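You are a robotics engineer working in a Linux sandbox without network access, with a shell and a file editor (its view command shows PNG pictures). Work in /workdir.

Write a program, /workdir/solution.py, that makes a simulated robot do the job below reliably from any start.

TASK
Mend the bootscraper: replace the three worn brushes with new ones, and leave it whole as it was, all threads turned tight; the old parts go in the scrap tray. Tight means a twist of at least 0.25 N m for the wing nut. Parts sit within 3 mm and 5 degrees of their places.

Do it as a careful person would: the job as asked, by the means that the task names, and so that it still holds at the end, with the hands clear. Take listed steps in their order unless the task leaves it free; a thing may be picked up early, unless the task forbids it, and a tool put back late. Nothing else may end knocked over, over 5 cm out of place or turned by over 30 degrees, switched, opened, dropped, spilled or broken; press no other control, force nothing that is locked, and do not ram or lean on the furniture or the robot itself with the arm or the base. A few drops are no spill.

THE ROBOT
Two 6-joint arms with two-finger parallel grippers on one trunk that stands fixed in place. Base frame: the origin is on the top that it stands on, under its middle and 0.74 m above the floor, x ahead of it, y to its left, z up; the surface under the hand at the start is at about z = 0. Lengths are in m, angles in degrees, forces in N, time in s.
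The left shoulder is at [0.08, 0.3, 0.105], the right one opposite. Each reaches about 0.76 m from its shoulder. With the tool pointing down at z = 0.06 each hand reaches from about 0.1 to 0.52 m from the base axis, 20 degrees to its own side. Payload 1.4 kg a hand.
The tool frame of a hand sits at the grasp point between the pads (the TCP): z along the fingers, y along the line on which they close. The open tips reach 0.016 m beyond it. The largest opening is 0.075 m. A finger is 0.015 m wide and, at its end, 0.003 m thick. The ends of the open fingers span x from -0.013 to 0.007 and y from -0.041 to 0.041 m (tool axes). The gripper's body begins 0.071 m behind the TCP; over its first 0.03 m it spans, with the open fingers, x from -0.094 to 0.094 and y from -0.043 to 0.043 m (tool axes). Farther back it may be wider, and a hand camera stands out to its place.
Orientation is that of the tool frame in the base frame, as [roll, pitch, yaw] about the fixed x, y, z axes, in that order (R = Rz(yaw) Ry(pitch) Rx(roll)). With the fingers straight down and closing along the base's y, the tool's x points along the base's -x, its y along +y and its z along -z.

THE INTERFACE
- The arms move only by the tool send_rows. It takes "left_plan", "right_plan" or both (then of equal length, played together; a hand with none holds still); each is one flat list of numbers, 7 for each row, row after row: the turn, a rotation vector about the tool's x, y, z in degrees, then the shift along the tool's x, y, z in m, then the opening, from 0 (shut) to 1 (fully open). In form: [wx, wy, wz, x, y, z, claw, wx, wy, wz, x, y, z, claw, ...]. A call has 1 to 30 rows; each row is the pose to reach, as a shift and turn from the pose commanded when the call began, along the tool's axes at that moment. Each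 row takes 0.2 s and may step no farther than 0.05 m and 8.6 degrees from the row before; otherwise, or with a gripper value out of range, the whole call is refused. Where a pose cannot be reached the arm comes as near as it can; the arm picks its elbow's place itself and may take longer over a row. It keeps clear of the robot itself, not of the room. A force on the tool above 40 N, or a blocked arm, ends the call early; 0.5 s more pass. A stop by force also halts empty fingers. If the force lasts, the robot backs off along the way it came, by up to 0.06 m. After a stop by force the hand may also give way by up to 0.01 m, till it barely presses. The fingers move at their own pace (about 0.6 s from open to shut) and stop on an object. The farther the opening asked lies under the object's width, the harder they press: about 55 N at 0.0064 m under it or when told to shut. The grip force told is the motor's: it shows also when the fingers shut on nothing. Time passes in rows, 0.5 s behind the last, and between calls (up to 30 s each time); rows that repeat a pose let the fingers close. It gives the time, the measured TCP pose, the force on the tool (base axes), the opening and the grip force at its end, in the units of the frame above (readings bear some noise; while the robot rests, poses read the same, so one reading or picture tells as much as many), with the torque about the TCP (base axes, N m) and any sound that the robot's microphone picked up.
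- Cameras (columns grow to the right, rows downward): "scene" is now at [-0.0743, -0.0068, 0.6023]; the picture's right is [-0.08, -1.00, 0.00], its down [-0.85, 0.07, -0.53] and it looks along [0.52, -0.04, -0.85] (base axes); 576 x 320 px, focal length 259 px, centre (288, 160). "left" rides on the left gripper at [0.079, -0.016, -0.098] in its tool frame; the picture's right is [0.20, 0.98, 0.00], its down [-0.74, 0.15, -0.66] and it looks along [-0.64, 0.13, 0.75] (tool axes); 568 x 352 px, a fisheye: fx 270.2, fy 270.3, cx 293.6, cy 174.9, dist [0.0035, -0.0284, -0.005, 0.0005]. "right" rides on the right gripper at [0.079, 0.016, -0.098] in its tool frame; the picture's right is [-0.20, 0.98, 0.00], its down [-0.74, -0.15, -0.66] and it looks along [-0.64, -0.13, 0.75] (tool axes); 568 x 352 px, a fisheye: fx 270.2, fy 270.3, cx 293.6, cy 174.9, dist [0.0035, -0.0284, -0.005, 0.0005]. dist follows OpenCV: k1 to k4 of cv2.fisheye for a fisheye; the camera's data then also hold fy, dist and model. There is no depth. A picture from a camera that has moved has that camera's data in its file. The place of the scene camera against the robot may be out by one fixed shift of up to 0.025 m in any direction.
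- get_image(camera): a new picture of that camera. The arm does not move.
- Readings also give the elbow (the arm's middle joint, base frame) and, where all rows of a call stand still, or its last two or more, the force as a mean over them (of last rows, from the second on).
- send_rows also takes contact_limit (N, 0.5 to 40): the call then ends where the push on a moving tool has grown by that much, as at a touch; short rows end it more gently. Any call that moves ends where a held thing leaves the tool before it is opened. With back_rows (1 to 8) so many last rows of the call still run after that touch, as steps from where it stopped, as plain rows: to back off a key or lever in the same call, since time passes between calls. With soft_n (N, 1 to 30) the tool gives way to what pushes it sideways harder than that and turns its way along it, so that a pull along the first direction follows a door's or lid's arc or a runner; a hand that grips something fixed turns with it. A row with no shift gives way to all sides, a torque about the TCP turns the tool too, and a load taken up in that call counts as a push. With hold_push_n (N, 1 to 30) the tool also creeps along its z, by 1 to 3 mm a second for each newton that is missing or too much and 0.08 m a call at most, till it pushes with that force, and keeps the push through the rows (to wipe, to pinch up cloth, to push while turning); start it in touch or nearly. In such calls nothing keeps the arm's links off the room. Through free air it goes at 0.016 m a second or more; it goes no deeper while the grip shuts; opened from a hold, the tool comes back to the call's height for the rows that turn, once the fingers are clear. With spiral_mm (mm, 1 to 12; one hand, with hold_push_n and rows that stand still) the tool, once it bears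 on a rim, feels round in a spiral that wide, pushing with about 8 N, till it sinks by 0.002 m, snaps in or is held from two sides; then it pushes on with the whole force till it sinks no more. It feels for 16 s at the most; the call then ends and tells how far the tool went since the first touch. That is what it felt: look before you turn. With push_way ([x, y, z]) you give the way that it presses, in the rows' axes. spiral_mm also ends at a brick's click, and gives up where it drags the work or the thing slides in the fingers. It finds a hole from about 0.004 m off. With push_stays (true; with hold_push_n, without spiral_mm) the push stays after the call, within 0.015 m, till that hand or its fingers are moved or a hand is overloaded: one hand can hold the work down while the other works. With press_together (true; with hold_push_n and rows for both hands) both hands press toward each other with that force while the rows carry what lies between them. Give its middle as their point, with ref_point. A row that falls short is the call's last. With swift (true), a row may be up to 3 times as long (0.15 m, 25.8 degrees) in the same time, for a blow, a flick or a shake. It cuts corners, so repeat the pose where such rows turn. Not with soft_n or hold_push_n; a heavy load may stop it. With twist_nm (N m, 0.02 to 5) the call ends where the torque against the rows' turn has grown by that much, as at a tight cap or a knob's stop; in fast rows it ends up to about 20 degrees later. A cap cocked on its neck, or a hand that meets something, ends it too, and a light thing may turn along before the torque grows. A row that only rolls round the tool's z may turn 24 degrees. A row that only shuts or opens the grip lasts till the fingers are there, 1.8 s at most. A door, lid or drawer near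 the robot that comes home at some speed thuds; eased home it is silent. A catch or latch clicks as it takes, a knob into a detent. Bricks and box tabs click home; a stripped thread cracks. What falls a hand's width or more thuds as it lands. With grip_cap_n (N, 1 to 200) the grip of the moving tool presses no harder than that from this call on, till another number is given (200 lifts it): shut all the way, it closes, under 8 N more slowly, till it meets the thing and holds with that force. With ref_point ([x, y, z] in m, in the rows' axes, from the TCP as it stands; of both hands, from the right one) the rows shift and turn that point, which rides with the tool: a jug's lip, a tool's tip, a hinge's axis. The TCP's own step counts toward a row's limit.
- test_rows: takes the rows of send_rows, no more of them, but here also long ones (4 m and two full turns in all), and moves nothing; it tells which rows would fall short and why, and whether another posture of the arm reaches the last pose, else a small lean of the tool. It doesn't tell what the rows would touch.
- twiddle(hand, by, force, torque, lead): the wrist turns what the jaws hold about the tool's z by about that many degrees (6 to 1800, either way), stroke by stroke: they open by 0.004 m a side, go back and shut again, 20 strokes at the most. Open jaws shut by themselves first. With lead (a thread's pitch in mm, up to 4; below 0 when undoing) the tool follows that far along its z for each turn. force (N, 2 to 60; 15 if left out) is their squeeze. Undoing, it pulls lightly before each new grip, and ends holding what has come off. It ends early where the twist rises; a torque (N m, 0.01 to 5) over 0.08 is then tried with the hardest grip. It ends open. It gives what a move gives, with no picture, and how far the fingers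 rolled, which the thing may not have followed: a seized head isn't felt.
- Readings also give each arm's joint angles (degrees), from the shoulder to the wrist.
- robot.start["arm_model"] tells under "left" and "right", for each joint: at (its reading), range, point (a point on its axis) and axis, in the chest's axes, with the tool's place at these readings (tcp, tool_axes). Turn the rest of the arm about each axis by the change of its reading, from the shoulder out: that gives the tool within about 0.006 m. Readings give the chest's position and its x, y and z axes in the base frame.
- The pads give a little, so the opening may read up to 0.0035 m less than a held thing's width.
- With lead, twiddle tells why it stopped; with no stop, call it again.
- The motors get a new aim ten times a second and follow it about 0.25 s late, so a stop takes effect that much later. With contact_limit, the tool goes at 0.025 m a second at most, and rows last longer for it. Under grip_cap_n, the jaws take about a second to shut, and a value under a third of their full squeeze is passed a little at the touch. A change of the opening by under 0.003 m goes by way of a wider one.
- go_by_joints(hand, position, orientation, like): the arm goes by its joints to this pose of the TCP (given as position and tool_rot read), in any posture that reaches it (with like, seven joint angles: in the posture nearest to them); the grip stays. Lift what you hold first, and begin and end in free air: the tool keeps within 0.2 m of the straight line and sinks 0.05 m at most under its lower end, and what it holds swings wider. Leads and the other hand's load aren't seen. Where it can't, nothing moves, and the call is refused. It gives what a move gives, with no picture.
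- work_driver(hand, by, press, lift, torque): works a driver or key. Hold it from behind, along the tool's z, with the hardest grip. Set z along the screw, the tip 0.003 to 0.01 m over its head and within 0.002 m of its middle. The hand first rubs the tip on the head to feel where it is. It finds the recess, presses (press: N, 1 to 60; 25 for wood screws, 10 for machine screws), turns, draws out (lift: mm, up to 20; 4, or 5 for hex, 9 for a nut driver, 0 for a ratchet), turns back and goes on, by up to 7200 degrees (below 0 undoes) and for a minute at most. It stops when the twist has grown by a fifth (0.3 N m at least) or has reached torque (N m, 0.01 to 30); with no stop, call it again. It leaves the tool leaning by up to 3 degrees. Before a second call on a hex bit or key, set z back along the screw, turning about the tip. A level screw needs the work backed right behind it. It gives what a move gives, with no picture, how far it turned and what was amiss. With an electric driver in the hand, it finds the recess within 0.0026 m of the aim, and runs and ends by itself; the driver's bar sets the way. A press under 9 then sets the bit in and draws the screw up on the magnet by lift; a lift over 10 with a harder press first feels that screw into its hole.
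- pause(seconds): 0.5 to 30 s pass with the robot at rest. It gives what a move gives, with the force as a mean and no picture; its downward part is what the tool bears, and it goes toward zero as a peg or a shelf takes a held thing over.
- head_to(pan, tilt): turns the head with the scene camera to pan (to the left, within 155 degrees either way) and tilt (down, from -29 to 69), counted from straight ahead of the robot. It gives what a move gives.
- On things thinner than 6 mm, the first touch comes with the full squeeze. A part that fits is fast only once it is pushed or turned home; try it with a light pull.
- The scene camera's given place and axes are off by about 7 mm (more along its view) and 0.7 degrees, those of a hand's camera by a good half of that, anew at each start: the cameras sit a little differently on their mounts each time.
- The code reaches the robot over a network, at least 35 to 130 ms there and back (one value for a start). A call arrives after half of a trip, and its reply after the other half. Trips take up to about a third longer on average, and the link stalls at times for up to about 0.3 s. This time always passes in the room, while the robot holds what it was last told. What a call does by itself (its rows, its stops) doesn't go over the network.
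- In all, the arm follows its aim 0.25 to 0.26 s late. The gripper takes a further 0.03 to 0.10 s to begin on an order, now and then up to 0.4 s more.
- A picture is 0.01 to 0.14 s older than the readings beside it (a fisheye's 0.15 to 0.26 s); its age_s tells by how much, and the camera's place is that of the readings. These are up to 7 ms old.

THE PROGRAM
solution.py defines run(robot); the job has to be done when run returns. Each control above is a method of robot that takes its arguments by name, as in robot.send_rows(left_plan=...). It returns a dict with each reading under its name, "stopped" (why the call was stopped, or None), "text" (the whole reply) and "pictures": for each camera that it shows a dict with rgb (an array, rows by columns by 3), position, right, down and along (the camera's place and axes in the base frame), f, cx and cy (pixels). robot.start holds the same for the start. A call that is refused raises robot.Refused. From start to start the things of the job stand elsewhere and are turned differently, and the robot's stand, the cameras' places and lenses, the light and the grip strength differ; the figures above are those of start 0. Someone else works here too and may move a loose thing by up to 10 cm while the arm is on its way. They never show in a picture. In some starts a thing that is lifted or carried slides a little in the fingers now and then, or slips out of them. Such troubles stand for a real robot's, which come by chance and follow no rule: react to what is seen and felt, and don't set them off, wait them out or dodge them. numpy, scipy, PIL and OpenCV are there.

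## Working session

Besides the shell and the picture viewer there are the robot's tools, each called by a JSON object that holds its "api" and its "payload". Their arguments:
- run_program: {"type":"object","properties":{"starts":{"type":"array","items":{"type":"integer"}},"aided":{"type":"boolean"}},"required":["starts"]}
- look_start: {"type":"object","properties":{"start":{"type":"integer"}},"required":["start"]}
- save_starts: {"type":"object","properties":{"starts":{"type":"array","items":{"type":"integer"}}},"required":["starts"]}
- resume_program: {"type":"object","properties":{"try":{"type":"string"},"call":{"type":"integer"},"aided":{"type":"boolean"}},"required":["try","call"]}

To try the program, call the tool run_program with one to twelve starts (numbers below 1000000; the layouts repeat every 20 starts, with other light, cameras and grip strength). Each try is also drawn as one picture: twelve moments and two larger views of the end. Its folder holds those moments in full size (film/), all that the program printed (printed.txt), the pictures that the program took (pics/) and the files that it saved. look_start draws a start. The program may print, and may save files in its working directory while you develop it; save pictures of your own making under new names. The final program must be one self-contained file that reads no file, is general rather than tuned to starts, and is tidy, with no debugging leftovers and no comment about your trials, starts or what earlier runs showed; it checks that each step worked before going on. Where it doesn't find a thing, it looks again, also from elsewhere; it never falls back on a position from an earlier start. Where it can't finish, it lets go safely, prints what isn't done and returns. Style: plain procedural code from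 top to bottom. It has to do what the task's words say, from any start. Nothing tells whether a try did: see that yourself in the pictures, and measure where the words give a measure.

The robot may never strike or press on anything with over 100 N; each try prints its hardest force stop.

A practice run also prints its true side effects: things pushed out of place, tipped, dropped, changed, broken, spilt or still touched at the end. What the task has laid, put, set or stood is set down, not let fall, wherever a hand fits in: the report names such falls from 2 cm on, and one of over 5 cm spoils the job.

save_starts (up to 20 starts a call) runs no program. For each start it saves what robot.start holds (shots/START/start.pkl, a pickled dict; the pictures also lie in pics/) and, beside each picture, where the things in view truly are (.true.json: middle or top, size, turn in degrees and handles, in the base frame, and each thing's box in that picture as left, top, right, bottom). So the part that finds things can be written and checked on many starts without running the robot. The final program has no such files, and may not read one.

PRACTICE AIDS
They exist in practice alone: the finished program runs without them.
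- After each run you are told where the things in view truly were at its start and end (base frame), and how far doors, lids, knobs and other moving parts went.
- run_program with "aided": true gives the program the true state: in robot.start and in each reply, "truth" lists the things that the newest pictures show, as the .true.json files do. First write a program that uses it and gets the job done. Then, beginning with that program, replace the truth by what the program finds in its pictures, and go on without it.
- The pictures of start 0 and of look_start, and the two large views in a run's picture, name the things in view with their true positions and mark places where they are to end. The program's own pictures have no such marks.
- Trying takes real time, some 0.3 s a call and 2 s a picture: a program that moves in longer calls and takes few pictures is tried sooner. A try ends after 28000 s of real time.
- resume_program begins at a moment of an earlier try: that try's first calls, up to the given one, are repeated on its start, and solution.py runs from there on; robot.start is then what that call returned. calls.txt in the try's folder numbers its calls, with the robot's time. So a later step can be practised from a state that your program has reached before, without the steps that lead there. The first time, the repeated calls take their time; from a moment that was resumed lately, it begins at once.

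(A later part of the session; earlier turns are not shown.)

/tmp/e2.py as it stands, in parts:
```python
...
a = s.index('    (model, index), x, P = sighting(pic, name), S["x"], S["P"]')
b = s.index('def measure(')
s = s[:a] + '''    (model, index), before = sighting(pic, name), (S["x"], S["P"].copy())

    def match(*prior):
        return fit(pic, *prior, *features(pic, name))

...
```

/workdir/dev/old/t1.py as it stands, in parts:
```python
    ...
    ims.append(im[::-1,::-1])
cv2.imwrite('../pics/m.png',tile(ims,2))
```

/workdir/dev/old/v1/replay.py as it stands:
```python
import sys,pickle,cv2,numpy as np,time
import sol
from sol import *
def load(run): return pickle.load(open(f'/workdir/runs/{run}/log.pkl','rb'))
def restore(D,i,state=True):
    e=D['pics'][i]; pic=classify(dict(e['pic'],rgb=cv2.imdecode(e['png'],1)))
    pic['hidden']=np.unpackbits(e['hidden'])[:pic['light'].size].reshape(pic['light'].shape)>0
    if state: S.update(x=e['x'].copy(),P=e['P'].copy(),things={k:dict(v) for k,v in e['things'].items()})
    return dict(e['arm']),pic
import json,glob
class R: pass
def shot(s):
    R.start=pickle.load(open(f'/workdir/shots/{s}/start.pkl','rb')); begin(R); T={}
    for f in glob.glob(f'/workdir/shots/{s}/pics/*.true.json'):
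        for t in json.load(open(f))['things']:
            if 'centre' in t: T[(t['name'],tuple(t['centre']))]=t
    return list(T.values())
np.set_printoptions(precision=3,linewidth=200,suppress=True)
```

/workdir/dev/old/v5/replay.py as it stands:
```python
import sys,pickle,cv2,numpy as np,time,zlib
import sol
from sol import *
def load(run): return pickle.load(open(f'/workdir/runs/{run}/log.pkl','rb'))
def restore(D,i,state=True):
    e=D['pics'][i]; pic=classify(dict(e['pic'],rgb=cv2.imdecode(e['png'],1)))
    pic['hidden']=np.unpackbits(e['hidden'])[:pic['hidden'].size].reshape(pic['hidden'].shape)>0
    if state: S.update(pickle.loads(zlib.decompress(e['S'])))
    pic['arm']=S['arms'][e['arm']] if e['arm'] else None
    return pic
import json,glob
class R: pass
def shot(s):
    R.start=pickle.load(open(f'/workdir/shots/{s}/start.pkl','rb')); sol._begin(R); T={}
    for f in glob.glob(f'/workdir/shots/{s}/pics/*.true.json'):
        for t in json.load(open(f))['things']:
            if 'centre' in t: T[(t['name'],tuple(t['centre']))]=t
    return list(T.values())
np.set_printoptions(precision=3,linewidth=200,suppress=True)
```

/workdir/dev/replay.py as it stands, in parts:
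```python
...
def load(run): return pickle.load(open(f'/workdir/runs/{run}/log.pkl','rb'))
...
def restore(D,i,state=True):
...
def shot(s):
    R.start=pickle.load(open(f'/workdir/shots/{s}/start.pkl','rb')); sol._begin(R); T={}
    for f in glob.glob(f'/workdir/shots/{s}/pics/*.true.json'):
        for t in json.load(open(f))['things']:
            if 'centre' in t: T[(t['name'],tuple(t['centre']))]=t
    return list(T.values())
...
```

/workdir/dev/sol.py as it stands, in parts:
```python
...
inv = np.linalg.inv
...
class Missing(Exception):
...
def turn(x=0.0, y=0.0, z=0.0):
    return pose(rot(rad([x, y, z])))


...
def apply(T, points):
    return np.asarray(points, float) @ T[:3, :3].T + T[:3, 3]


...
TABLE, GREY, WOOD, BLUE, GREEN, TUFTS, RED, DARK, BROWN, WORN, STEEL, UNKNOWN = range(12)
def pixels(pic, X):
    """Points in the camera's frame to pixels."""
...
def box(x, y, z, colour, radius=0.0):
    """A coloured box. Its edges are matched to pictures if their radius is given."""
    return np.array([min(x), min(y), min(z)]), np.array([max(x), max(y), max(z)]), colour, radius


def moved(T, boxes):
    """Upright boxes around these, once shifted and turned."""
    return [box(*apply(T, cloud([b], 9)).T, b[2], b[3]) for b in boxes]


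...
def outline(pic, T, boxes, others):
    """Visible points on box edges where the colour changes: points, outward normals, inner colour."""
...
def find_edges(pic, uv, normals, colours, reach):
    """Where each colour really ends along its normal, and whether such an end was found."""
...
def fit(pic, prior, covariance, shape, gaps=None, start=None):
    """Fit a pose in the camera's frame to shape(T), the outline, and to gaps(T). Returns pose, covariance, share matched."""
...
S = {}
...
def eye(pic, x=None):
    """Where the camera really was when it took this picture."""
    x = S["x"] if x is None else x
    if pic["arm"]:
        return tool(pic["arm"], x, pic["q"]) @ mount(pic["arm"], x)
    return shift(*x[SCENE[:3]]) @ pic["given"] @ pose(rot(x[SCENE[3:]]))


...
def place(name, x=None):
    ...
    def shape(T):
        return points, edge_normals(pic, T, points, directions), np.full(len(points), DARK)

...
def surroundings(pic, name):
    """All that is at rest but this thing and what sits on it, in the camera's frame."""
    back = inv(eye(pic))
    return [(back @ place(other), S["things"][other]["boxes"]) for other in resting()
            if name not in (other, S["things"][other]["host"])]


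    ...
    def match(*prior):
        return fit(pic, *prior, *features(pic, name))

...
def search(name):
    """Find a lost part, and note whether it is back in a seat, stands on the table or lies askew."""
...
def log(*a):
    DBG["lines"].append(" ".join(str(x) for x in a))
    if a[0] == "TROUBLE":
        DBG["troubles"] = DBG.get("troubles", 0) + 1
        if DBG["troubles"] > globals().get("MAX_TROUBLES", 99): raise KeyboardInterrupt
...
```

```bash
cd /workdir/dev; cat > t_q1.py <<'E'
from replay import *
import collections
acc=collections.defaultdict(list)
for r in sorted(glob.glob('../runs/020*')):
    run=r.split('/')[-1]; D=load(run); what={}; n=None
    for l in D['lines']:
        if l.startswith('PHOTO'): n=int(l.split()[1])
        if l.startswith('  see'): what.setdefault(n,[]).append(l.split(None,1)[1])
    St=[pickle.loads(zlib.decompress(e['S'])) for e in D['pics']]
    out=[]
    for i,e in enumerate(D['pics'][:-1]):
        if not e['arm']: continue
        k=23*(e['arm']=='right'); a,b=St[i]['x'][k:k+23],St[i+1]['x'][k:k+23]
        w=' '.join(sorted({x.split()[-2] if 'brush' in x and x[-1].isdigit() else x.split()[-1] if 'brush' not in x else 'side' for x in what.get(i,[])}))
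        acc[w].append(b[1]-a[1])
        if abs(b[1]-a[1])>.12: out.append('%d%s %s %+.2f'%(i,e['arm'][0],w,b[1]-a[1]))
    print(run[-3:],'L %.2f %.2f R %.2f %.2f'%tuple(St[-1]['x'][[1,2,24,25]]),' | '.join(out)[:260])
for w,v in acc.items(): print(w,len(v),'sum/24 %.2f'%(np.sum(v)/24))
E
python3 t_q1.py
```

```text
101 L 0.87 0.10 R 0.62 0.24 6r base -0.56 | 7r base +0.15 | 16r base +0.21 | 53l base +0.12 | 55l base -0.18 | 56r side -0.13 | 62r base -0.14
102 L 0.99 -0.10 R 0.13 -0.36 5r tray -0.13 | 6r base -0.66
103 L 1.28 -0.18 R 0.84 -0.09 33l tray +0.58
104 L 0.87 -0.65 R -0.13 -0.01 6r base -0.19 | 12l base -0.13 | 16l base +0.24 | 33r tray -0.27 | 36r tray -0.35
105 L 1.01 -0.56 R -0.04 -0.53 6r base -0.63 | 17l base -0.12 | 28r tray -0.22 | 31r tray -0.24 | 32r base +0.27 | 67r side -0.19 | 68r side -0.20 | 73r base +0.14
107 L 1.02 -0.50 R 0.44 0.23 5r tray -0.12 | 6r base -0.14 | 7r base +0.18 | 12r base +0.15 | 16l base -0.19 | 22l base +0.15 | 26r base -0.38 | 53l side +0.13 | 68r side -0.13
108 L 1.30 -0.45 R 1.01 0.08 12l base -0.14 | 33l tray +0.14 | 55l side +0.12
110 L 0.95 0.03 R 1.30 -0.14 6r base -0.32 | 7r base +0.19 | 17r base +0.27 | 22l base -0.15 | 23l base +0.15 | 52l base -0.14
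112 L 1.20 -0.66 R 0.10 0.08 6r base -0.14 | 22l base +0.18 | 26r base -0.30 | 31r tray -0.45 | 36r tray +0.15 | 40l base +0.14
113 L 0.70 -0.33 R 0.84 -0.02 6r base -0.20 | 7r base +0.13 | 16r base -0.22 | 22l base -0.13 | 61l side -0.12
115 L 0.87 -0.28 R 1.13 0.39 5r tray -0.20 | 6r base -0.58 | 7r base +0.20 | 22l base -0.13 | 23l base +0.18 | 31r tray +0.26 | 46r base +0.13
119 L 1.11 -0.16 R 0.25 -0.02 6r base -0.25 | 12r base +0.17 | 21r base -0.17 | 28l base +0.17 | 33r tray -0.14 | 72r side -0.13 | 74r base -0.18
 124 sum/24 -0.00
tray 53 sum/24 -0.03
base 694 sum/24 -0.05
brush 86 sum/24 -0.02
side 50 sum/24 -0.06
brush side 18 sum/24 -0.01
```

```bash
cd /workdir/dev; python3 - <<'E'
from replay import *
for t in shot(4):
    if 'scrap' in t['name'] or 'boots' in t['name']: print(t)
E
cat > t_tray3.py <<'E'
from replay import *
import sol
# arm state: filter of a run with tray views left out is not at hand, so compare tray fit with truth of the held worn brush
data=[]
for r in sorted(glob.glob('../runs/020*')):
    run=r.split('/')[-1]; D=load(run); n=None; ns=[]
    for l in D['lines']:
        if l.startswith('PHOTO'): n=int(l.split()[1])
        if l.startswith('  see tray') and n not in ns and D['pics'][n]['arm']: ns.append(n)
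    for n in ns[:3]:
        pic=restore(D,n); St=pickle.loads(zlib.decompress(D['pics'][n+1]['S'])); S['x']=St['x']
        data.append((run,n,pic,inv(eye(pic))@place('tray'),eye(pic),surroundings(pic,'tray')))
def model(w,t,h,r):
    return [box((-w+.001,w-.001),(-w+.001,w-.001),(0,.004),RED)]+[p for yaw in (0,90,180,270) for p in moved(turn(z=yaw),[box((-w,w),(w-t,w),(0,h),RED,r)])]
for dims in [(.109,.004,.035,.001),(.109,.004,.036,.001),(.109,.004,.037,.001),(.109,.004,.038,.001),(.109,.004,.034,.001),(.11,.004,.036,.001),(.11,.004,.035,.001),(.108,.004,.035,.001),(.109,.004,.035,.0001),(.109,.004,.035,.002)]:
    B=model(*dims); out=[]
    for run,n,pic,prior,cam,others in data:
        T,_,sh=fit(pic,prior,np.diag(np.r_[.004,.004,.006,.01,.01,.02]**2),lambda T:outline(pic,T,B,others))
        pts,nor,col=outline(pic,T,B,others); f,ok=find_edges(pic,pixels(pic,apply(T,pts)),nor,col,3); m=((f-pixels(pic,apply(T,pts)))*nor).sum(1)
        out.append((sh,1000*(cam@T)[2,3],np.sqrt(np.mean(np.minimum(m[ok]**2,2.25))),len(pts)))
    out=np.array(out); print(dims,'share %.3f z %.1f rms %.3f n %.0f'%tuple(out.mean(0)),'z sd %.1f'%out[:,1].std())
E
python3 t_tray3.py
```

```text
{'name': 'scrap tray', 'centre': [0.395, -0.208, 0.018], 'size': [0.23, 0.22, 0.035], 'yaw': -90.0, 'tilt': 0, 'foot_top_z': [0.0, 0.035]}
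{'name': 'bootscraper base', 'centre': [0.385, 0.092, 0.05], 'size': [0.27, 0.21, 0.099], 'yaw': -90.0, 'tilt': 0, 'foot_top_z': [0.0, 0.099], 'box': [3, -107, 247, 173]}
(0.109, 0.004, 0.035, 0.001) share 0.727 z 1.3 rms 0.583 n 192 z sd 1.1
(0.109, 0.004, 0.036, 0.001) share 0.732 z 0.4 rms 0.583 n 192 z sd 1.1
(0.109, 0.004, 0.037, 0.001) share 0.734 z -0.5 rms 0.602 n 192 z sd 1.3
(0.109, 0.004, 0.038, 0.001) share 0.733 z -1.5 rms 0.614 n 191 z sd 1.3
(0.109, 0.004, 0.034, 0.001) share 0.725 z 2.3 rms 0.595 n 192 z sd 1.0
(0.11, 0.004, 0.036, 0.001) share 0.731 z -0.8 rms 0.607 n 197 z sd 1.3
(0.11, 0.004, 0.035, 0.001) share 0.727 z 0.2 rms 0.619 n 197 z sd 1.3
(0.108, 0.004, 0.035, 0.001) share 0.714 z 2.2 rms 0.547 n 191 z sd 0.8
(0.109, 0.004, 0.035, 0.0001) share 0.730 z 0.9 rms 0.591 n 193 z sd 1.2
(0.109, 0.004, 0.035, 0.002) share 0.725 z 1.9 rms 0.592 n 191 z sd 1.0
```

```bash
cd /workdir/dev; for r in 112; do awk '/put_on_nut \(.right/{f=1} f' ../runs/020_start$r/log.txt | sed 's/lag \[[^]]*\]//; s/  */ /g; s/base \[.*//' | grep -E "TROUBLE|INSPECT|hunch|FOUND|NOT DONE" | tail -n +7 | head -30 | cut -c1-140; echo; done; python3 - <<'E'
from replay import *
for run,t0 in ('020_start112',944),('020_start104',915):
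    D=load(run); last=None
    for m in D['moves']:
        cur=[([round(1000*v) for v in t['centre']],t['tilt']) for t in m['truth'] or [] if t['name'].startswith('wing') and t['centre'][1]<.15]
        if m['t']>t0 and cur!=last: print(round(m['t']),cur,end='; ')
        last=cur
    print(len(D['pics']))
E
grep -n "PHOTO\|cannot be" ../runs/020_start112/log.txt | awk '/cannot/{print; getline; print; exit}'
```

```text
TROUBLE the fingers did not close on the hub of the right wing nut
TROUBLE the right wing nut cannot be gripped on its stud
 INSPECT right wing nut [384. -11. 97.] 3 rating 0.00 [403. 67. 23.] yaw 2 tilt 15
 hunch 0.04 [ 408. -427. 11.]
 hunch 0.04 [ 408. -427. 11.]
 hunch 0.04 [ 280. -123. 11.]
 hunch 0.04 [ 280. -123. 11.]
 hunch 0.15 [ 373. -416. 11.]
 INSPECT right wing nut [ 373. -416. 11.] 2 rating 0.00 [ 284. -317. 11.] yaw -155 tilt 136
 hunch 0.13 [ 315. -413. 11.]
 hunch 0.06 [ 553. -246. 11.]
 hunch 0.06 [ 553. -246. 11.]
 hunch 0.04 [ 282. -180. 11.]
 hunch 0.04 [ 282. -180. 11.]
 hunch 0.00 [271. 14. 11.]
 hunch 0.00 [271. 14. 11.]
 hunch 0.08 [351. -64. 11.]
 INSPECT right wing nut [351. -64. 11.] 3 rating 0.00 [ 340. -163. 15.] yaw -16 tilt 145
 hunch 0.00 [ 507. -328. 11.]
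 hunch 0.02 [421. 55. 19.]
 hunch 0.02 [421. 55. 19.]
 hunch 0.07 [423. -66. 11.]
 INSPECT right wing nut [423. -66. 11.] 3 rating 0.00 [502. 2. 13.] yaw 35 tilt 150
 hunch 0.05 [ 282. -191. 11.]
 hunch 0.01 [326. 233. 11.]
 hunch 0.01 [326. 233. 11.]
 hunch 0.00 [ -39. -460. 16.]
 hunch 0.00 [ -39. -460. 16.]
 hunch 0.00 [ -39. -460. 16.]
 hunch 0.00 [ -39. -460. 16.]

945 [([393, -1, 97], 0)]; 961 [([396, 2, 97], 3)]; 962 [([397, 2, 97], 0)]; 980 [([378, 7, 98], 5)]; 982 [([379, 7, 97], 0)]; 996 [([415, 65, 21], 44)]; 998 [([415, 65, 21], 42)]; 1084 []; 1097 [([415, 65, 21], 42)]; 1129 []; 1139 [([415, 65, 21], 42)]; 1143 []; 1157 [([415, 65, 21], 42)]; 1186 []; 121
916 [([397, 3, 97], 0)]; 932 [([396, 4, 98], 2)]; 933 [([397, 3, 97], 0)]; 951 [([381, 6, 98], 2)]; 953 [([381, 6, 97], 0)]; 971 [([378, -1, 97], 2)]; 972 [([381, 2, 97], 2)]; 974 [([381, 3, 97], 0)]; 984 [([377, 5, 98], 4)]; 985 [([378, 6, 97], 0)]; 1002 [([378, 7, 101], 7)]; 1003 [([378, 8, 97], 0)]; 1021 [([376, -3, 97], 2)]; 1022 [([381, 2, 97], 2)]; 1024 [([381, 2, 97], 0)]; 1032 [([382, 2, 98], 4)]; 1034 [([383, 3, 97], 0)]; 1054 [([378, 5, 98], 6)]; 1055 [([379, 6, 97], 0)]; 1069 [([373, -9, 98], 2)]; 1071 [([379, 1, 97], 2)]; 1072 [([379, 1, 97], 0)]; 1080 [([379, 5, 98], 4)]; 1082 [([379, 5, 97], 0)]; 1102 [([377, 6, 98], 6)]; 1104 [([378, 7, 97], 0)]; 1118 [([366, -9, 98], 6)]; 1119 [([365, -8, 97], 0)]; 1137 [([375, -14, 97], 1)]; 1140 [([382, 2, 97], 2)]; 1141 [([382, 2, 97], 0)]; 1152 [([379, 5, 98], 4)]; 1153 [([379, 5, 97], 0)]; 1174 [([377, 6, 98], 3)]; 1176 [([377, 6, 97], 0)]; 1195 [([374, -7, 97], 2)]; 1196 [([381, 2, 97], 2)]; 1198 [([381, 2, 97], 0)]; 1206 [([379, 5, 98], 5)]; 111
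1472:TROUBLE the right wing nut cannot be gripped on its stud
1479:PHOTO 97 right
```

```bash
cd /workdir/dev; python3 view.py 020_start112 3 0.8 84 86 97 98 99 raw; cp ../pics/m.png ../pics/m1.png; python3 - <<'E'
from replay import *
D=load('020_start112'); ims=[]
for i in 97,98,99:
    pic=restore(D,i); uv=pixels(pic,apply(inv(eye(pic)),np.array([[.415,.065,.021]])))[0].astype(int); a=np.pad(pic['rgb'][:,:,::-1],((50,50),(50,50),(0,0)))[uv[1]:uv[1]+100,uv[0]:uv[0]+100]
    ims.append(cv2.resize(a[::-1,::-1],None,fx=3,fy=3) if a.shape==(100,100,3) else np.zeros((300,300,3),np.uint8))
m=cv2.imread('../pics/m1.png'); m[-280:,-450:]=cv2.resize(np.hstack(ims),(450,150)).repeat(2,0)[:280]; row=np.hstack(ims); m=np.vstack([m[:282],np.pad(row,((0,0),(0,m.shape[1]-900),(0,0)))]); cv2.imwrite('../pics/m.png',m)
E
```

```text
(no output)
```

View /workdir/pics/m.png

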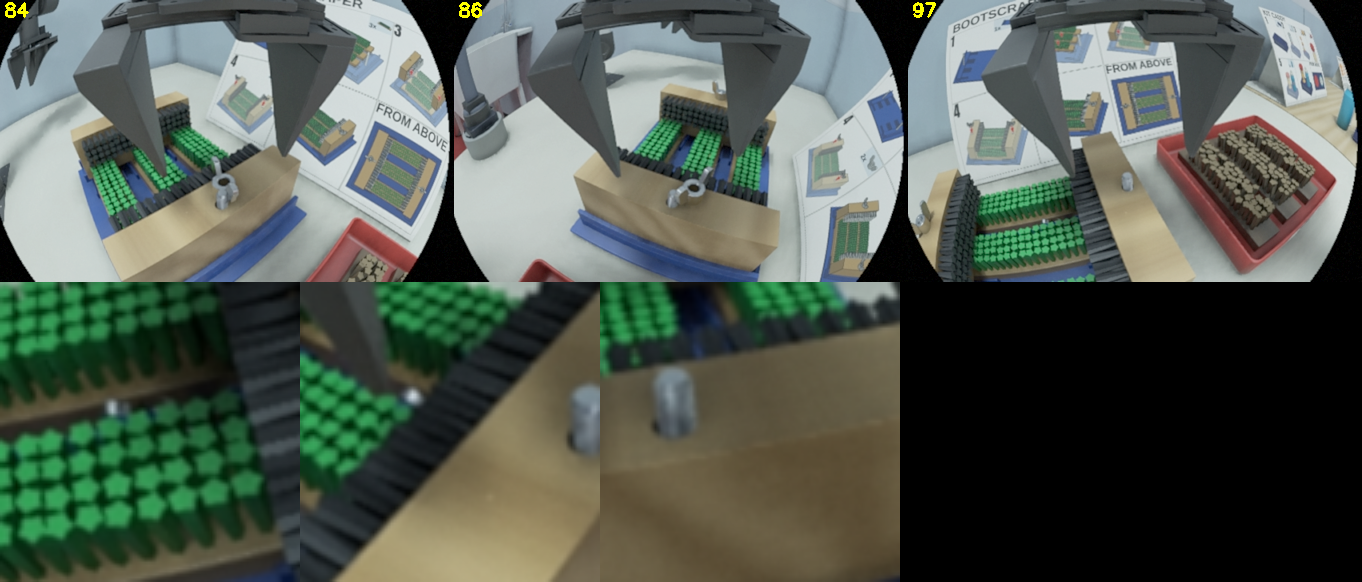

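```bash
cd /workdir/dev; awk '/put_on_nut \(.left/{f=1} f' ../runs/020_start103/log.txt | sed 's/lag \[[^]]*\]//; s/  */ /g; s/base \[.*//' | grep -E "GRIP|TRUE|TROUBLE|cap_n|INSPECT|FOUND|NOT DONE|travel|^t[0-9]" | head -44 | cut -c1-130; grep "PARK left wing" ../runs/020_start103/log.txt; cat t_nutput.py
```

```text
GRIP left wing nut left [-0.003 0. 0.02 ] lean 10 0
 travel cost 0.37 top 131 lack 0 rows 6
t722 c457 l [431.1 396.8 48.3] yaw -0.1 z [10. -0.1] F [2.8 0.8 2.9] Mz 0.01 gap 74.8 0.1 
TROUBLE the left wing nut was not at its place
t725 c460 l [430.1 396.5 46.7] yaw -0.1 z [ 9.8 -0.2] F [0.6 0. 0.9] Mz 0.03 gap 74.8 0.1 {'grip_cap_n': 200} 
t726 c461 l [429.4 396.8 99.3] yaw 0.0 z [ 9.7 -0.2] F [-0.1 -1.1 -3.3] Mz 0.05 gap 74.8 0.1 
 travel cost 0.44 top 100 lack 0 rows 7
t729 c464 l [424.9 403.6 57.7] yaw -35.3 z [ 3.8 -2.9] F [ 0.8 -0.7 1.2] Mz 0.05 gap 74.8 0.0 
 travel cost 0.59 top 100 lack 0 rows 11
t734 c468 l [424.4 395. 58.7] yaw 14.7 z [4.7 1.3] F [-0.4 0.5 1.2] Mz -0.06 gap 74.8 0.0 
 travel cost 0.59 top 100 lack 0 rows 11
t739 c472 l [430.2 388.6 59. ] yaw 64.6 z [1.8 4.6] F [1.4 0.3 1.7] Mz -0.02 gap 74.8 0.0 
 INSPECT left wing nut [435. 397. 11.] 3 rating 0.00 [484. 296. 17.] yaw 122 tilt 6
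 travel cost 0.51 top 150 lack 0 rows 10
t746 c475 l [199.9 439.6 150.5] yaw 45.2 z [-0.2 0.2] F [ 0.6 -0.5 -1.5] Mz 0.01 gap 74.8 0.1 
 travel cost 1.14 top 126 lack 0 rows 17
t751 c478 l [464.4 126.5 75.1] yaw -73.8 z [ 1.1 -4.8] F [ 8.5 -5.3 1.8] Mz 0.01 gap 74.8 0.0 
 travel cost 0.88 top 118 lack 0 rows 10
t756 c482 l [456.7 117.7 77.2] yaw -24.4 z [ 4.6 -2. ] F [ 8.6 -3.6 2.6] Mz 0.0 gap 74.8 0.0 
 travel cost 0.87 top 100 lack 0 rows 10
t760 c486 l [456.7 110.4 78.2] yaw 25.6 z [4.5 2.3] F [ 3.2 -1.5 0. ] Mz -0.02 gap 74.8 0.0 
 INSPECT left wing nut [468. 117. 28.] 3 rating 0.01 [405. 57. 10.] yaw 91 tilt 133
 travel cost 0.66 top 150 lack 0 rows 8
t767 c490 l [390.2 300.7 149.4] yaw 0.0 z [-0.1 0.1] F [ 1.9 0. -0.4] Mz 0.05 gap 74.8 0.1 
 travel cost 0.37 top 150 lack 0 rows 6
t770 c494 l [345. 466.8 149.6] yaw 29.8 z [-0.1 0.2] F [-2.4 -1.1 -1.6] Mz 0.01 gap 74.8 0.0 
 travel cost 0.44 top 150 lack 0 rows 7
t774 c498 l [258.4 298.3 149.9] yaw 0.2 z [-0.3 -0.2] F [1.4 0.3 0.5] Mz -0.05 gap 74.8 0.1 
 travel cost 0.96 top 125 lack 0 rows 6
t778 c502 l [189.6 375.3 98.9] yaw -18.6 z [-9.6 3.1] F [ 1.9 -0.2 1.6] Mz 0.07 gap 74.8 0.0 
 travel cost 1.69 top 100 lack 0 rows 9
t782 c506 l [189. 378.5 94.9] yaw 31.4 z [-9.2 -5.6] F [0.7 0.4 1.4] Mz -0.05 gap 74.8 0.1 
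 travel cost 1.71 top 100 lack 0 rows 10
t786 c510 l [186.6 379.2 84.5] yaw 80.9 z [ -1.9 -10. ] F [-0.1 0.9 2. ] Mz -0.04 gap 74.8 0.1 
 INSPECT left wing nut [187. 377. 11.] 3 rating 0.37 [186. 376. 10.] yaw 76 tilt 7
 FOUND left wing nut rating 0.37 host None askew False tilt 7
 TRUE left wing nut [188. 371. 11.] -104.0 0 est-true [-1.7 5. 0. ] -0.4 
GRIP left wing nut left [-0.003 0. 0.02 ] lean 10 -5
 travel cost 1.82 top 125 lack 0 rows 8
t792 c514 l [184.7 373.9 52.9] yaw 75.6 z [-2.6 10.9] F [-0.9 0.8 2. ] Mz -0.01 gap 74.8 0.1 
 travel cost 0.00 top 52 lack 0 rows 1
t795 c517 l [185.5 374. 51.3] yaw 77.9 z [-3. 10.7] F [ 1.4 -0.6 2.3] Mz -0.06 gap 74.8 0.1 
 TRUE left wing nut [188. 371. 11.] -104.0 0 est-true [-1.7 6. 0. ] 2.0 
t796 c518 l [184.7 373.7 21.1] yaw 78.3 z [-2.9 10.5] F [ 2. -1.3 2.2] Mz 0.05 gap 74.8 0.0 
  PARK left wing nut [440. 400.] room 0.02
import re,glob,sys,numpy as np
np.set_printoptions(precision=1,suppress=True)
for r in sorted(glob.glob('../runs/'+sys.argv[1])):
    L=open(r+'/log.txt').read().split('\n')
    for k,l in enumerate(L):
        if l.startswith('STEP') and 'put_on_nut' in l:
            j=next((j for j in range(k,len(L)) if L[j].startswith('  sunk')),None)
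            if j is None: continue
            ts=[x for x in L[k:j] if 'TRUE' in x and 'nut' in x]; mv=[x for x in L[k:j] if re.match(r't\d',x)][-2]; fits=[x.split('surprise')[1] for x in L[k:j] if x.startswith('   fit')][-2:]
            f=lambda x:[np.array(v.split(),float) for v in re.findall(r'est-true \[([^\]]*)\]',x)]
            e=f(ts[-1]); e=e[0]-np.r_[e[1],0] if len(e)>1 else e[0]
            yaw=float(re.search(r'yaw (\S+)',mv).group(1)); c,s=np.cos(np.radians(yaw)),np.sin(np.radians(yaw))
            print(r[-7:],l.split()[5][2],mv.split()[2],'yaw %4.0f'%yaw,'fwd/left/up',np.array([c*e[0]+s*e[1],-s*e[0]+c*e[1],e[2]]),re.search(r'gap \S+',mv).group(0),L[j],'|',' | '.join(x.split(']')[0] for x in fits))
```

```bash
cd /workdir/dev; awk '/put_on_nut \(.left/{f=1} f' ../runs/020_start103/log.txt | sed 's/lag \[[^]]*\]//; s/  */ /g; s/base \[.*//' | grep -E "GRIP|TRUE|TROUBLE|cap_n|INSPECT|FOUND|NOT DONE|travel|^t[0-9]" | tail -n +45 | grep -v travel| head -24 | cut -c1-130; python3 - <<'E'
from replay import *
D=load('020_start103'); last=None
for m in D['moves']:
    cur=[([round(1000*v) for v in t['centre']],t['tilt']) for t in m['truth'] or [] if t['name'].startswith('wing') and t['centre'][1]>.25]
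    if cur and cur!=last and m['t']>320: print(round(m['t']),m['name'][0],(1000*m['tool'][:3,3]).round(),m['load'],cur); last=cur
E
grep -A14 "PARK left wing" ../runs/020_start103/log.txt | sed 's/lag \[[^]]*\]//; s/  */ /g; s/base \[.*//' | grep -E "TRUE|^t[0-9]" | cut -c1-150
```

```text
t798 c519 l [185.1 373.4 20.4] yaw 78.3 z [-3. 10.3] F [1.6 0. 1.2] Mz -0.01 gap 16.2 52.7 {'grip_cap_n': 200} 
 TRUE left wing nut [187. 372. 12.] -107.0 10 est-true [-2. 5.2 -1. ] 6.2 
t799 c520 l [184.9 372.8 35. ] yaw 78.4 z [-2.9 10.4] F [-1.3 1.5 -1.7] Mz -0.02 gap 16.2 53.5 
 TRUE left wing nut [186. 372. 27.] -107.0 9 est-true [-1.2 4.6 -1.3] 6.3 
t802 c522 l [247. 400.2 108.2] yaw 62.7 z [ 1.6 10.6] F [-1.4 -0.4 1.1] Mz -0.06 gap 0.0 40.8 stopped in row 7 (left hand): the he
TROUBLE the left wing nut slipped out of the fingers
t805 c524 l [246.9 399.9 108.1] yaw 62.8 z [ 1.5 10.5] F [-0.4 -0.7 0.1] Mz -0.07 gap 52.4 0.1 {'grip_cap_n': 200} 
t806 c525 l [245.6 398.8 130.9] yaw 62.8 z [ 0.8 10.1] F [-3.3 -0.5 -2.4] Mz -0.05 gap 52.4 0.1 
t810 c528 l [238.4 406.5 93.3] yaw -20.8 z [ 4.6 -2.2] F [1.7 0.7 1.3] Mz -0.03 gap 75.0 0.0 
t814 c532 l [237.4 398.9 94.6] yaw 28.8 z [3.9 2.1] F [0.5 0.6 1.4] Mz -0.02 gap 75.0 0.1 
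t819 c536 l [245.1 393.3 93.9] yaw 78.6 z [0.8 4.9] F [0.5 0.7 0.8] Mz -0.04 gap 75.0 0.1 
 INSPECT left wing nut [248. 404. 11.] 3 rating 0.42 [193. 371. 12.] yaw -152 tilt 2
t827 c540 l [195.9 368.6 97.9] yaw -21.6 z [-9.1 3.6] F [3.4 1.4 1.9] Mz 0.07 gap 75.0 0.0 
t831 c544 l [195. 371. 94.4] yaw 27.6 z [-9.4 -4.9] F [0.3 1.2 1.5] Mz -0.04 gap 75.0 0.0 
t836 c548 l [191.9 373.5 79.3] yaw 77.5 z [-2.2 -9.5] F [ 0.9 -0.2 2.2] Mz -0.03 gap 75.0 0.1 
 INSPECT left wing nut [193. 371. 12.] 3 rating 0.36 [193. 369. 13.] yaw 28 tilt 2
 FOUND left wing nut rating 0.36 host None askew False tilt 2
 TRUE left wing nut [193. 365. 11.] -152.0 0 est-true [-0.2 4.4 0. ] 0.1 
t842 c551 l [200.7 440.2 149.7] yaw 44.9 z [-0.1 0.3] F [ 1.1 -1.2 -2.1] Mz 0.03 gap 75.0 0.0 
TROUBLE no hand can take hold of the left wing nut
t845 c553 l [196.2 368.2 98.5] yaw -21.6 z [-9.2 3.6] F [1.3 0.1 2.2] Mz 0.07 gap 75.0 0.1 
t849 c557 l [195.3 371.2 94.9] yaw 27.3 z [-9.3 -5. ] F [ 0.8 -0.6 1. ] Mz -0.03 gap 75.0 0.0 
t854 c561 l [192.2 372.2 70.5] yaw 77.1 z [-2.2 -9.5] F [ 0.2 -0.6 1.4] Mz -0.07 gap 75.0 0.0 
 INSPECT left wing nut [193. 369. 11.] 3 rating 0.36 [192. 370. 12.] yaw -153 tilt 7
321 l [386. 293. 115.] None [([385, 295, 104], 0)]
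329 l [384. 294. 113.] None [([385, 295, 105], 0)]
337 l [388. 292. 121.] None [([388, 293, 112], 1)]
338 l [387. 292. 139.] left wing nut [([388, 293, 131], 1)]
343 l [435. 398.  31.] left wing nut [([435, 398, 22], 1)]
344 l [432. 398.  20.] left wing nut [([432, 397, 11], 1)]
346 l [432. 398.  19.] None [([432, 397, 11], 0)]
608 l [320. 304.  86.] new brush 2 [([188, 371, 11], 0)]
798 l [185. 373.  20.] None [([187, 372, 12], 10)]
799 l [185. 373.  35.] left wing nut [([186, 372, 27], 9)]
802 l [247. 400. 108.] left wing nut [([193, 365, 11], 0)]
t343 c191 l [435. 397.5 31.1] yaw -0.4 z [ 9. -0.2] F [ 0.6 -0.1 0.1] Mz 0.03 gap 15.7 53.2 
 TRUE left wing nut [435. 398. 22.] -6.0 1 est-true [ 2.7 -0.5 -0.2] 5.6 
t344 c192 l [432.2 397.7 19.6] yaw -0.1 z [ 8.4 -0.6] F [3.7 0.4 8.5] Mz -0.04 gap 15.7 52.5 
 TRUE left wing nut [432. 397. 11.] -6.0 1 est-true [ 2.9 0.6 -0.8] 5.8 
t345 c193 l [432.2 398.1 19.9] yaw -0.0 z [ 8.4 -0.6] F [-1.6 -1.3 4.3] Mz 0.01 gap 15.7 53.6 
t346 c194 l [431.5 397.9 19.2] yaw -0.0 z [ 8.4 -0.6] F [-0.5 -1.3 2. ] Mz -0.01 gap 28.6 0.0 {'grip_cap_n': 200} 
 TRUE left wing nut [432. 397. 11.] -6.0 0 est-true [2.5 0.5 0. ] 5.8 
t347 c195 l [432.5 397.8 48.9] yaw -0.0 z [ 8.5 -0.7] F [ 0. -0.3 -1.8] Mz 0.01 gap 28.6 0.0 
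 TRUE left wing nut [432. 397. 11.] -6.0 0 est-true [2.5 0.5 0. ] 5.8 
```

```bash
cd /workdir/dev; cat > t_nutput2.py <<'E'
import re,glob,sys,numpy as np
np.set_printoptions(precision=1,suppress=True)
for r in sorted(glob.glob('../runs/019*')+glob.glob('../runs/02*'))[int(sys.argv[1]):]:
    L=open(r+'/log.txt').read().split('\n')
    for k,l in enumerate(L):
        if l.startswith('STEP') and 'put_on_nut' in l:
            j=next((j for j in range(k,len(L)) if L[j].startswith('  sunk')),None)
            if j is None: continue
            m=next(m for m in range(j,len(L)) if L[m].startswith('  short'))
            ts=[x for x in L[k:j] if 'TRUE' in x and 'nut' in x]; mv=[x for x in L[k:j] if re.match(r't\d',x)][-2]
            if not ts: continue
            f=lambda x:[np.array(v.split(),float) for v in re.findall(r'est-true \[([^\]]*)\]',x)]
            e=f(ts[-1]); e=e[0]-np.r_[e[1],0] if len(e)>1 else e[0]
            yaw=float(re.search(r'yaw (\S+)',mv).group(1)); c,s=np.cos(np.radians(yaw)),np.sin(np.radians(yaw))
            su=[float(x.split()[1]) for x in L[j:m] if x.startswith('  sunk')]; sh=float(L[m].split()[1])
            print(r[-3:],l.split()[5][2]+mv.split()[2],np.array([c*e[0]+s*e[1],-s*e[0]+c*e[1],e[2]]),len(su),np.array(su[:2]+su[2:][-1:]),'end %.1f'%(5-sh),'under rim %.1f'%(5-sh-np.median(su[:-1])) if su[1:] else '','z',re.findall(r'(\d+)\.\]',L[m-1])[0])
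E
python3 t_nutput2.py 0
```

```text
t81 lr [-5.1  0.8  4.7] 4 [-3.5 -3.4  1.5] end 2.8 under rim 6.3 z 105
t81 rr [-1.2  0.2  0.3] 1 [4.9] end 5.8  z 105
t83 ll [-2.7 -1.   2.3] 1 [3.3] end 4.5  z 105
t83 rl [ 0.7  1.4 -0.5] 5 [1.1 1.4 5.5] end 6.6 under rim 5.2 z 105
t84 ll [-2.3  0.3  1.6] 1 [4.4] end 5.0  z 105
t84 rr [-1.9 -0.8  2.9] 6 [2.7 1.6 2.5] end 3.4 under rim 1.3 z 105
t85 ll [-0.1 -0.8  1.6] 1 [4.1] end 5.0  z 105
t85 rr [-4.6  1.   2. ] 3 [-1.6 -1.6  3.5] end 3.6 under rim 5.2 z 105
t87 ll [-1.   1.5 -0.5] 1 [5.7] end 6.8  z 105
t87 rr [-1.9  1.1  1.3] 1 [4.6] end 5.1  z 105
t88 ll [-2.2  1.  -0.1] 1 [5.5] end 5.8  z 105
t88 rl [-0.7  0.8 -0.1] 1 [5.3] end 5.7  z 105
t90 lr [-3.3  1.2  2.5] 6 [2.8 2.6 1.9] end 3.5 under rim 0.9 z 105
t90 rr [-2.2  0.2  0.7] 1 [4.7] end 5.1  z 105
t91 ll [-0.9  1.2  3.6] 3 [ 2.5 -1.9  2.7] end 4.2 under rim 3.9 z 105
t91 rr [-4.4  1.5  5.7] 2 [-4.1  0.5] end 1.2 under rim 5.3 z 105
t92 ll [-2.3 -1.5  0.7] 1 [5.1] end 4.9  z 105
t92 rr [ 1.6 -0.5  0.9] 1 [4.7] end 5.6  z 105
t93 lr [-0.4  0.9  1.8] 3 [-1.5 -1.5  3.7] end 4.3 under rim 5.8 z 105
t93 rr [-5.  -0.1  1.1] 1 [3.9] end 4.3  z 105
t99 lr [-3.3  1.3  1.6] 1 [4.2] end 5.7  z 105
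101 lr [-6.8 -0.6  3.6] 4 [ 2.2 -2.7  2.3] end 3.2 under rim 5.9 z 105
101 rr [-0.2 -1.8  0.4] 3 [0.5 0.5 5.8] end 6.1 under rim 5.6 z 105
102 ll [-2.2  0.3  1.3] 1 [4.3] end 5.3  z 105
102 rr [-5.   0.   4.2] 4 [-4.  -3.7  1.1] end 1.7 under rim 5.7 z 105
104 ll [-1.5  0.1  0.8] 1 [5.1] end 5.5  z 105
104 rr [-5.6  0.7  6.3] 13 [-5.3 -5.4  2. ] end 5.8 under rim 11.1 z 99
105 ll [-1.1 -0.5  1.3] 1 [4.4] end 5.7  z 105
105 rr [-4.3  1.5  3.9] 4 [-3.6 -3.5  2. ] end 1.9 under rim 5.4 z 105
107 ll [-1.2  0.   0.6] 1 [5.] end 6.2  z 105
107 rr [-3.9  0.9  3.4] 4 [ 2.3 -2.9  2.1] end 2.7 under rim 5.6 z 105
108 ll [-2.5  1.3  0.4] 1 [4.8] end 4.9  z 105
108 rl [-1.7  1.3  0.6] 1 [5.1] end 5.9  z 105
110 lr [-4.2 -0.1  1.9] 3 [ 3.2 -2.3  2.8] end 4.0 under rim 3.5 z 105
110 rr [-4.3 -0.5  3. ] 4 [ 2.7 -2.1  2.7] end 3.3 under rim 5.4 z 105
112 ll [-1.1 -1.  -0.1] 3 [0.5 0.1 5.4] end 5.3 under rim 5.0 z 105
112 rr [-7.9 -0.4  5.1] 5 [-3.5 -4.2  7.8] end 8.5 under rim 12.5 z 97
113 lr [-4.8 -0.7  2.3] 1 [3.6] end 4.3  z 105
113 rr [-3.4 -0.7  1.8] 1 [3.5] end 3.8  z 105
115 lr [-4.3  0.   1.9] 1 [3.3] end 3.6  z 105
115 rr [-4.  -0.   3.7] 4 [-3.2 -3.7  1.1] end 1.4 under rim 4.7 z 106
119 lr [-3.8 -0.6  2. ] 1 [4.5] end 4.7  z 105
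119 rr [-1.5 -1.   1.1] 1 [5.1] end 5.6  z 105
```

```bash
cd /workdir/dev; wc -l *.py | tail -60; cat build.sh; cat x5.py; cat ed.py; cat ev.sh; cat mocks.sh
```

```text
    41 t_cal.py
     9 t_cal2.py
     6 t_cal3.py
    17 t_chk.py
    38 t_close.py
    31 t_collect.py
    27 t_cover.py
     9 t_dbg.py
    15 t_elbow.py
    20 t_ends.py
    18 t_far.py
    12 t_far2.py
     5 t_h2.py
    20 t_hole.py
    25 t_hunch.py
    28 t_insp.py
    28 t_insp2.py
    47 t_kin.py
    11 t_kin2.py
    20 t_kin_collect.py
    13 t_lag.py
    14 t_load.py
    26 t_loc.py
     7 t_loc2.py
    33 t_loose.py
    22 t_nut.py
    14 t_nutcrop.py
    13 t_nutput.py
    16 t_nutput2.py
    11 t_nutviews.py
     5 t_q.py
    18 t_q1.py
     9 t_rail.py
    19 t_see.py
    14 t_sideput.py
    17 t_survey.py
     9 t_table.py
    11 t_tint.py
    22 t_tray.py
    25 t_tray2.py
    21 t_tray3.py
    11 t_tuft.py
    24 t_up.py
     1 t_way.py
    30 t_worn.py
    21 view.py
    46 vis0.py
   139 vis1.py
    25 x1.py
    33 x2.py
    49 x3.py
    37 x4.py
     2 x5.py
    30 x6.py
    24 x7.py
    48 x8.py
    20 x9.py
     1 x_none.py
    77 z_debug.py
  6466 total
#!/bin/bash
cd /workdir/dev; cat a_geom.py b_vision.py c_parts.py c_arm.py d_track.py e_move.py f_find.py f_search.py g_handle.py h_job.py "$@" z_debug.py > ../solution.py; cp ../solution.py sol.py; python3 -c "import sol"
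MAX_TROUBLES=14
MAX_TIME=1900
def sub(f,a,b,n=1):
    s=open(f).read(); assert s.count(a)>=1,(f,a); open(f,'w').write(s.replace(a,b) if n==0 else s.replace(a,b,n))
def between(f,a,b,new):
    s=open(f).read(); i=s.index(a); j=s.index(b,i) if b else len(s); open(f,'w').write(s[:i]+new+s[j:])
#!/bin/bash
# ev.sh run from-pattern to-pattern
awk -v a="$2" -v b="$3" '$0~a{f=1} f&&b!=""&&$0~b{exit} f' /workdir/runs/$1/log.txt | grep -E "${4:-STEP|GRIP|PARK|STAND|INSPECT|FOUND|TROUBLE|sunk|short|LATER|NOT DONE}" | sed 's/base \[.*//; s/lag \[[^]]*\]//; s/  */ /g; s/ the / /g' | cut -c1-${5:-130} | awk '/^ (sunk|short)/{printf "%s",$0; s=1; next} {if(s) print ""; s=0; print}'
#!/bin/bash
# mocks.sh seed "a b c" "d e f"
cd /workdir/dev; (OMP_NUM_THREADS=1 python3 mock.py $1 $2 > /tmp/a.txt 2>&1 &  OMP_NUM_THREADS=1 python3 mock.py $1 $3 > /tmp/b.txt 2>&1; wait); cat /tmp/a.txt /tmp/b.txt
```

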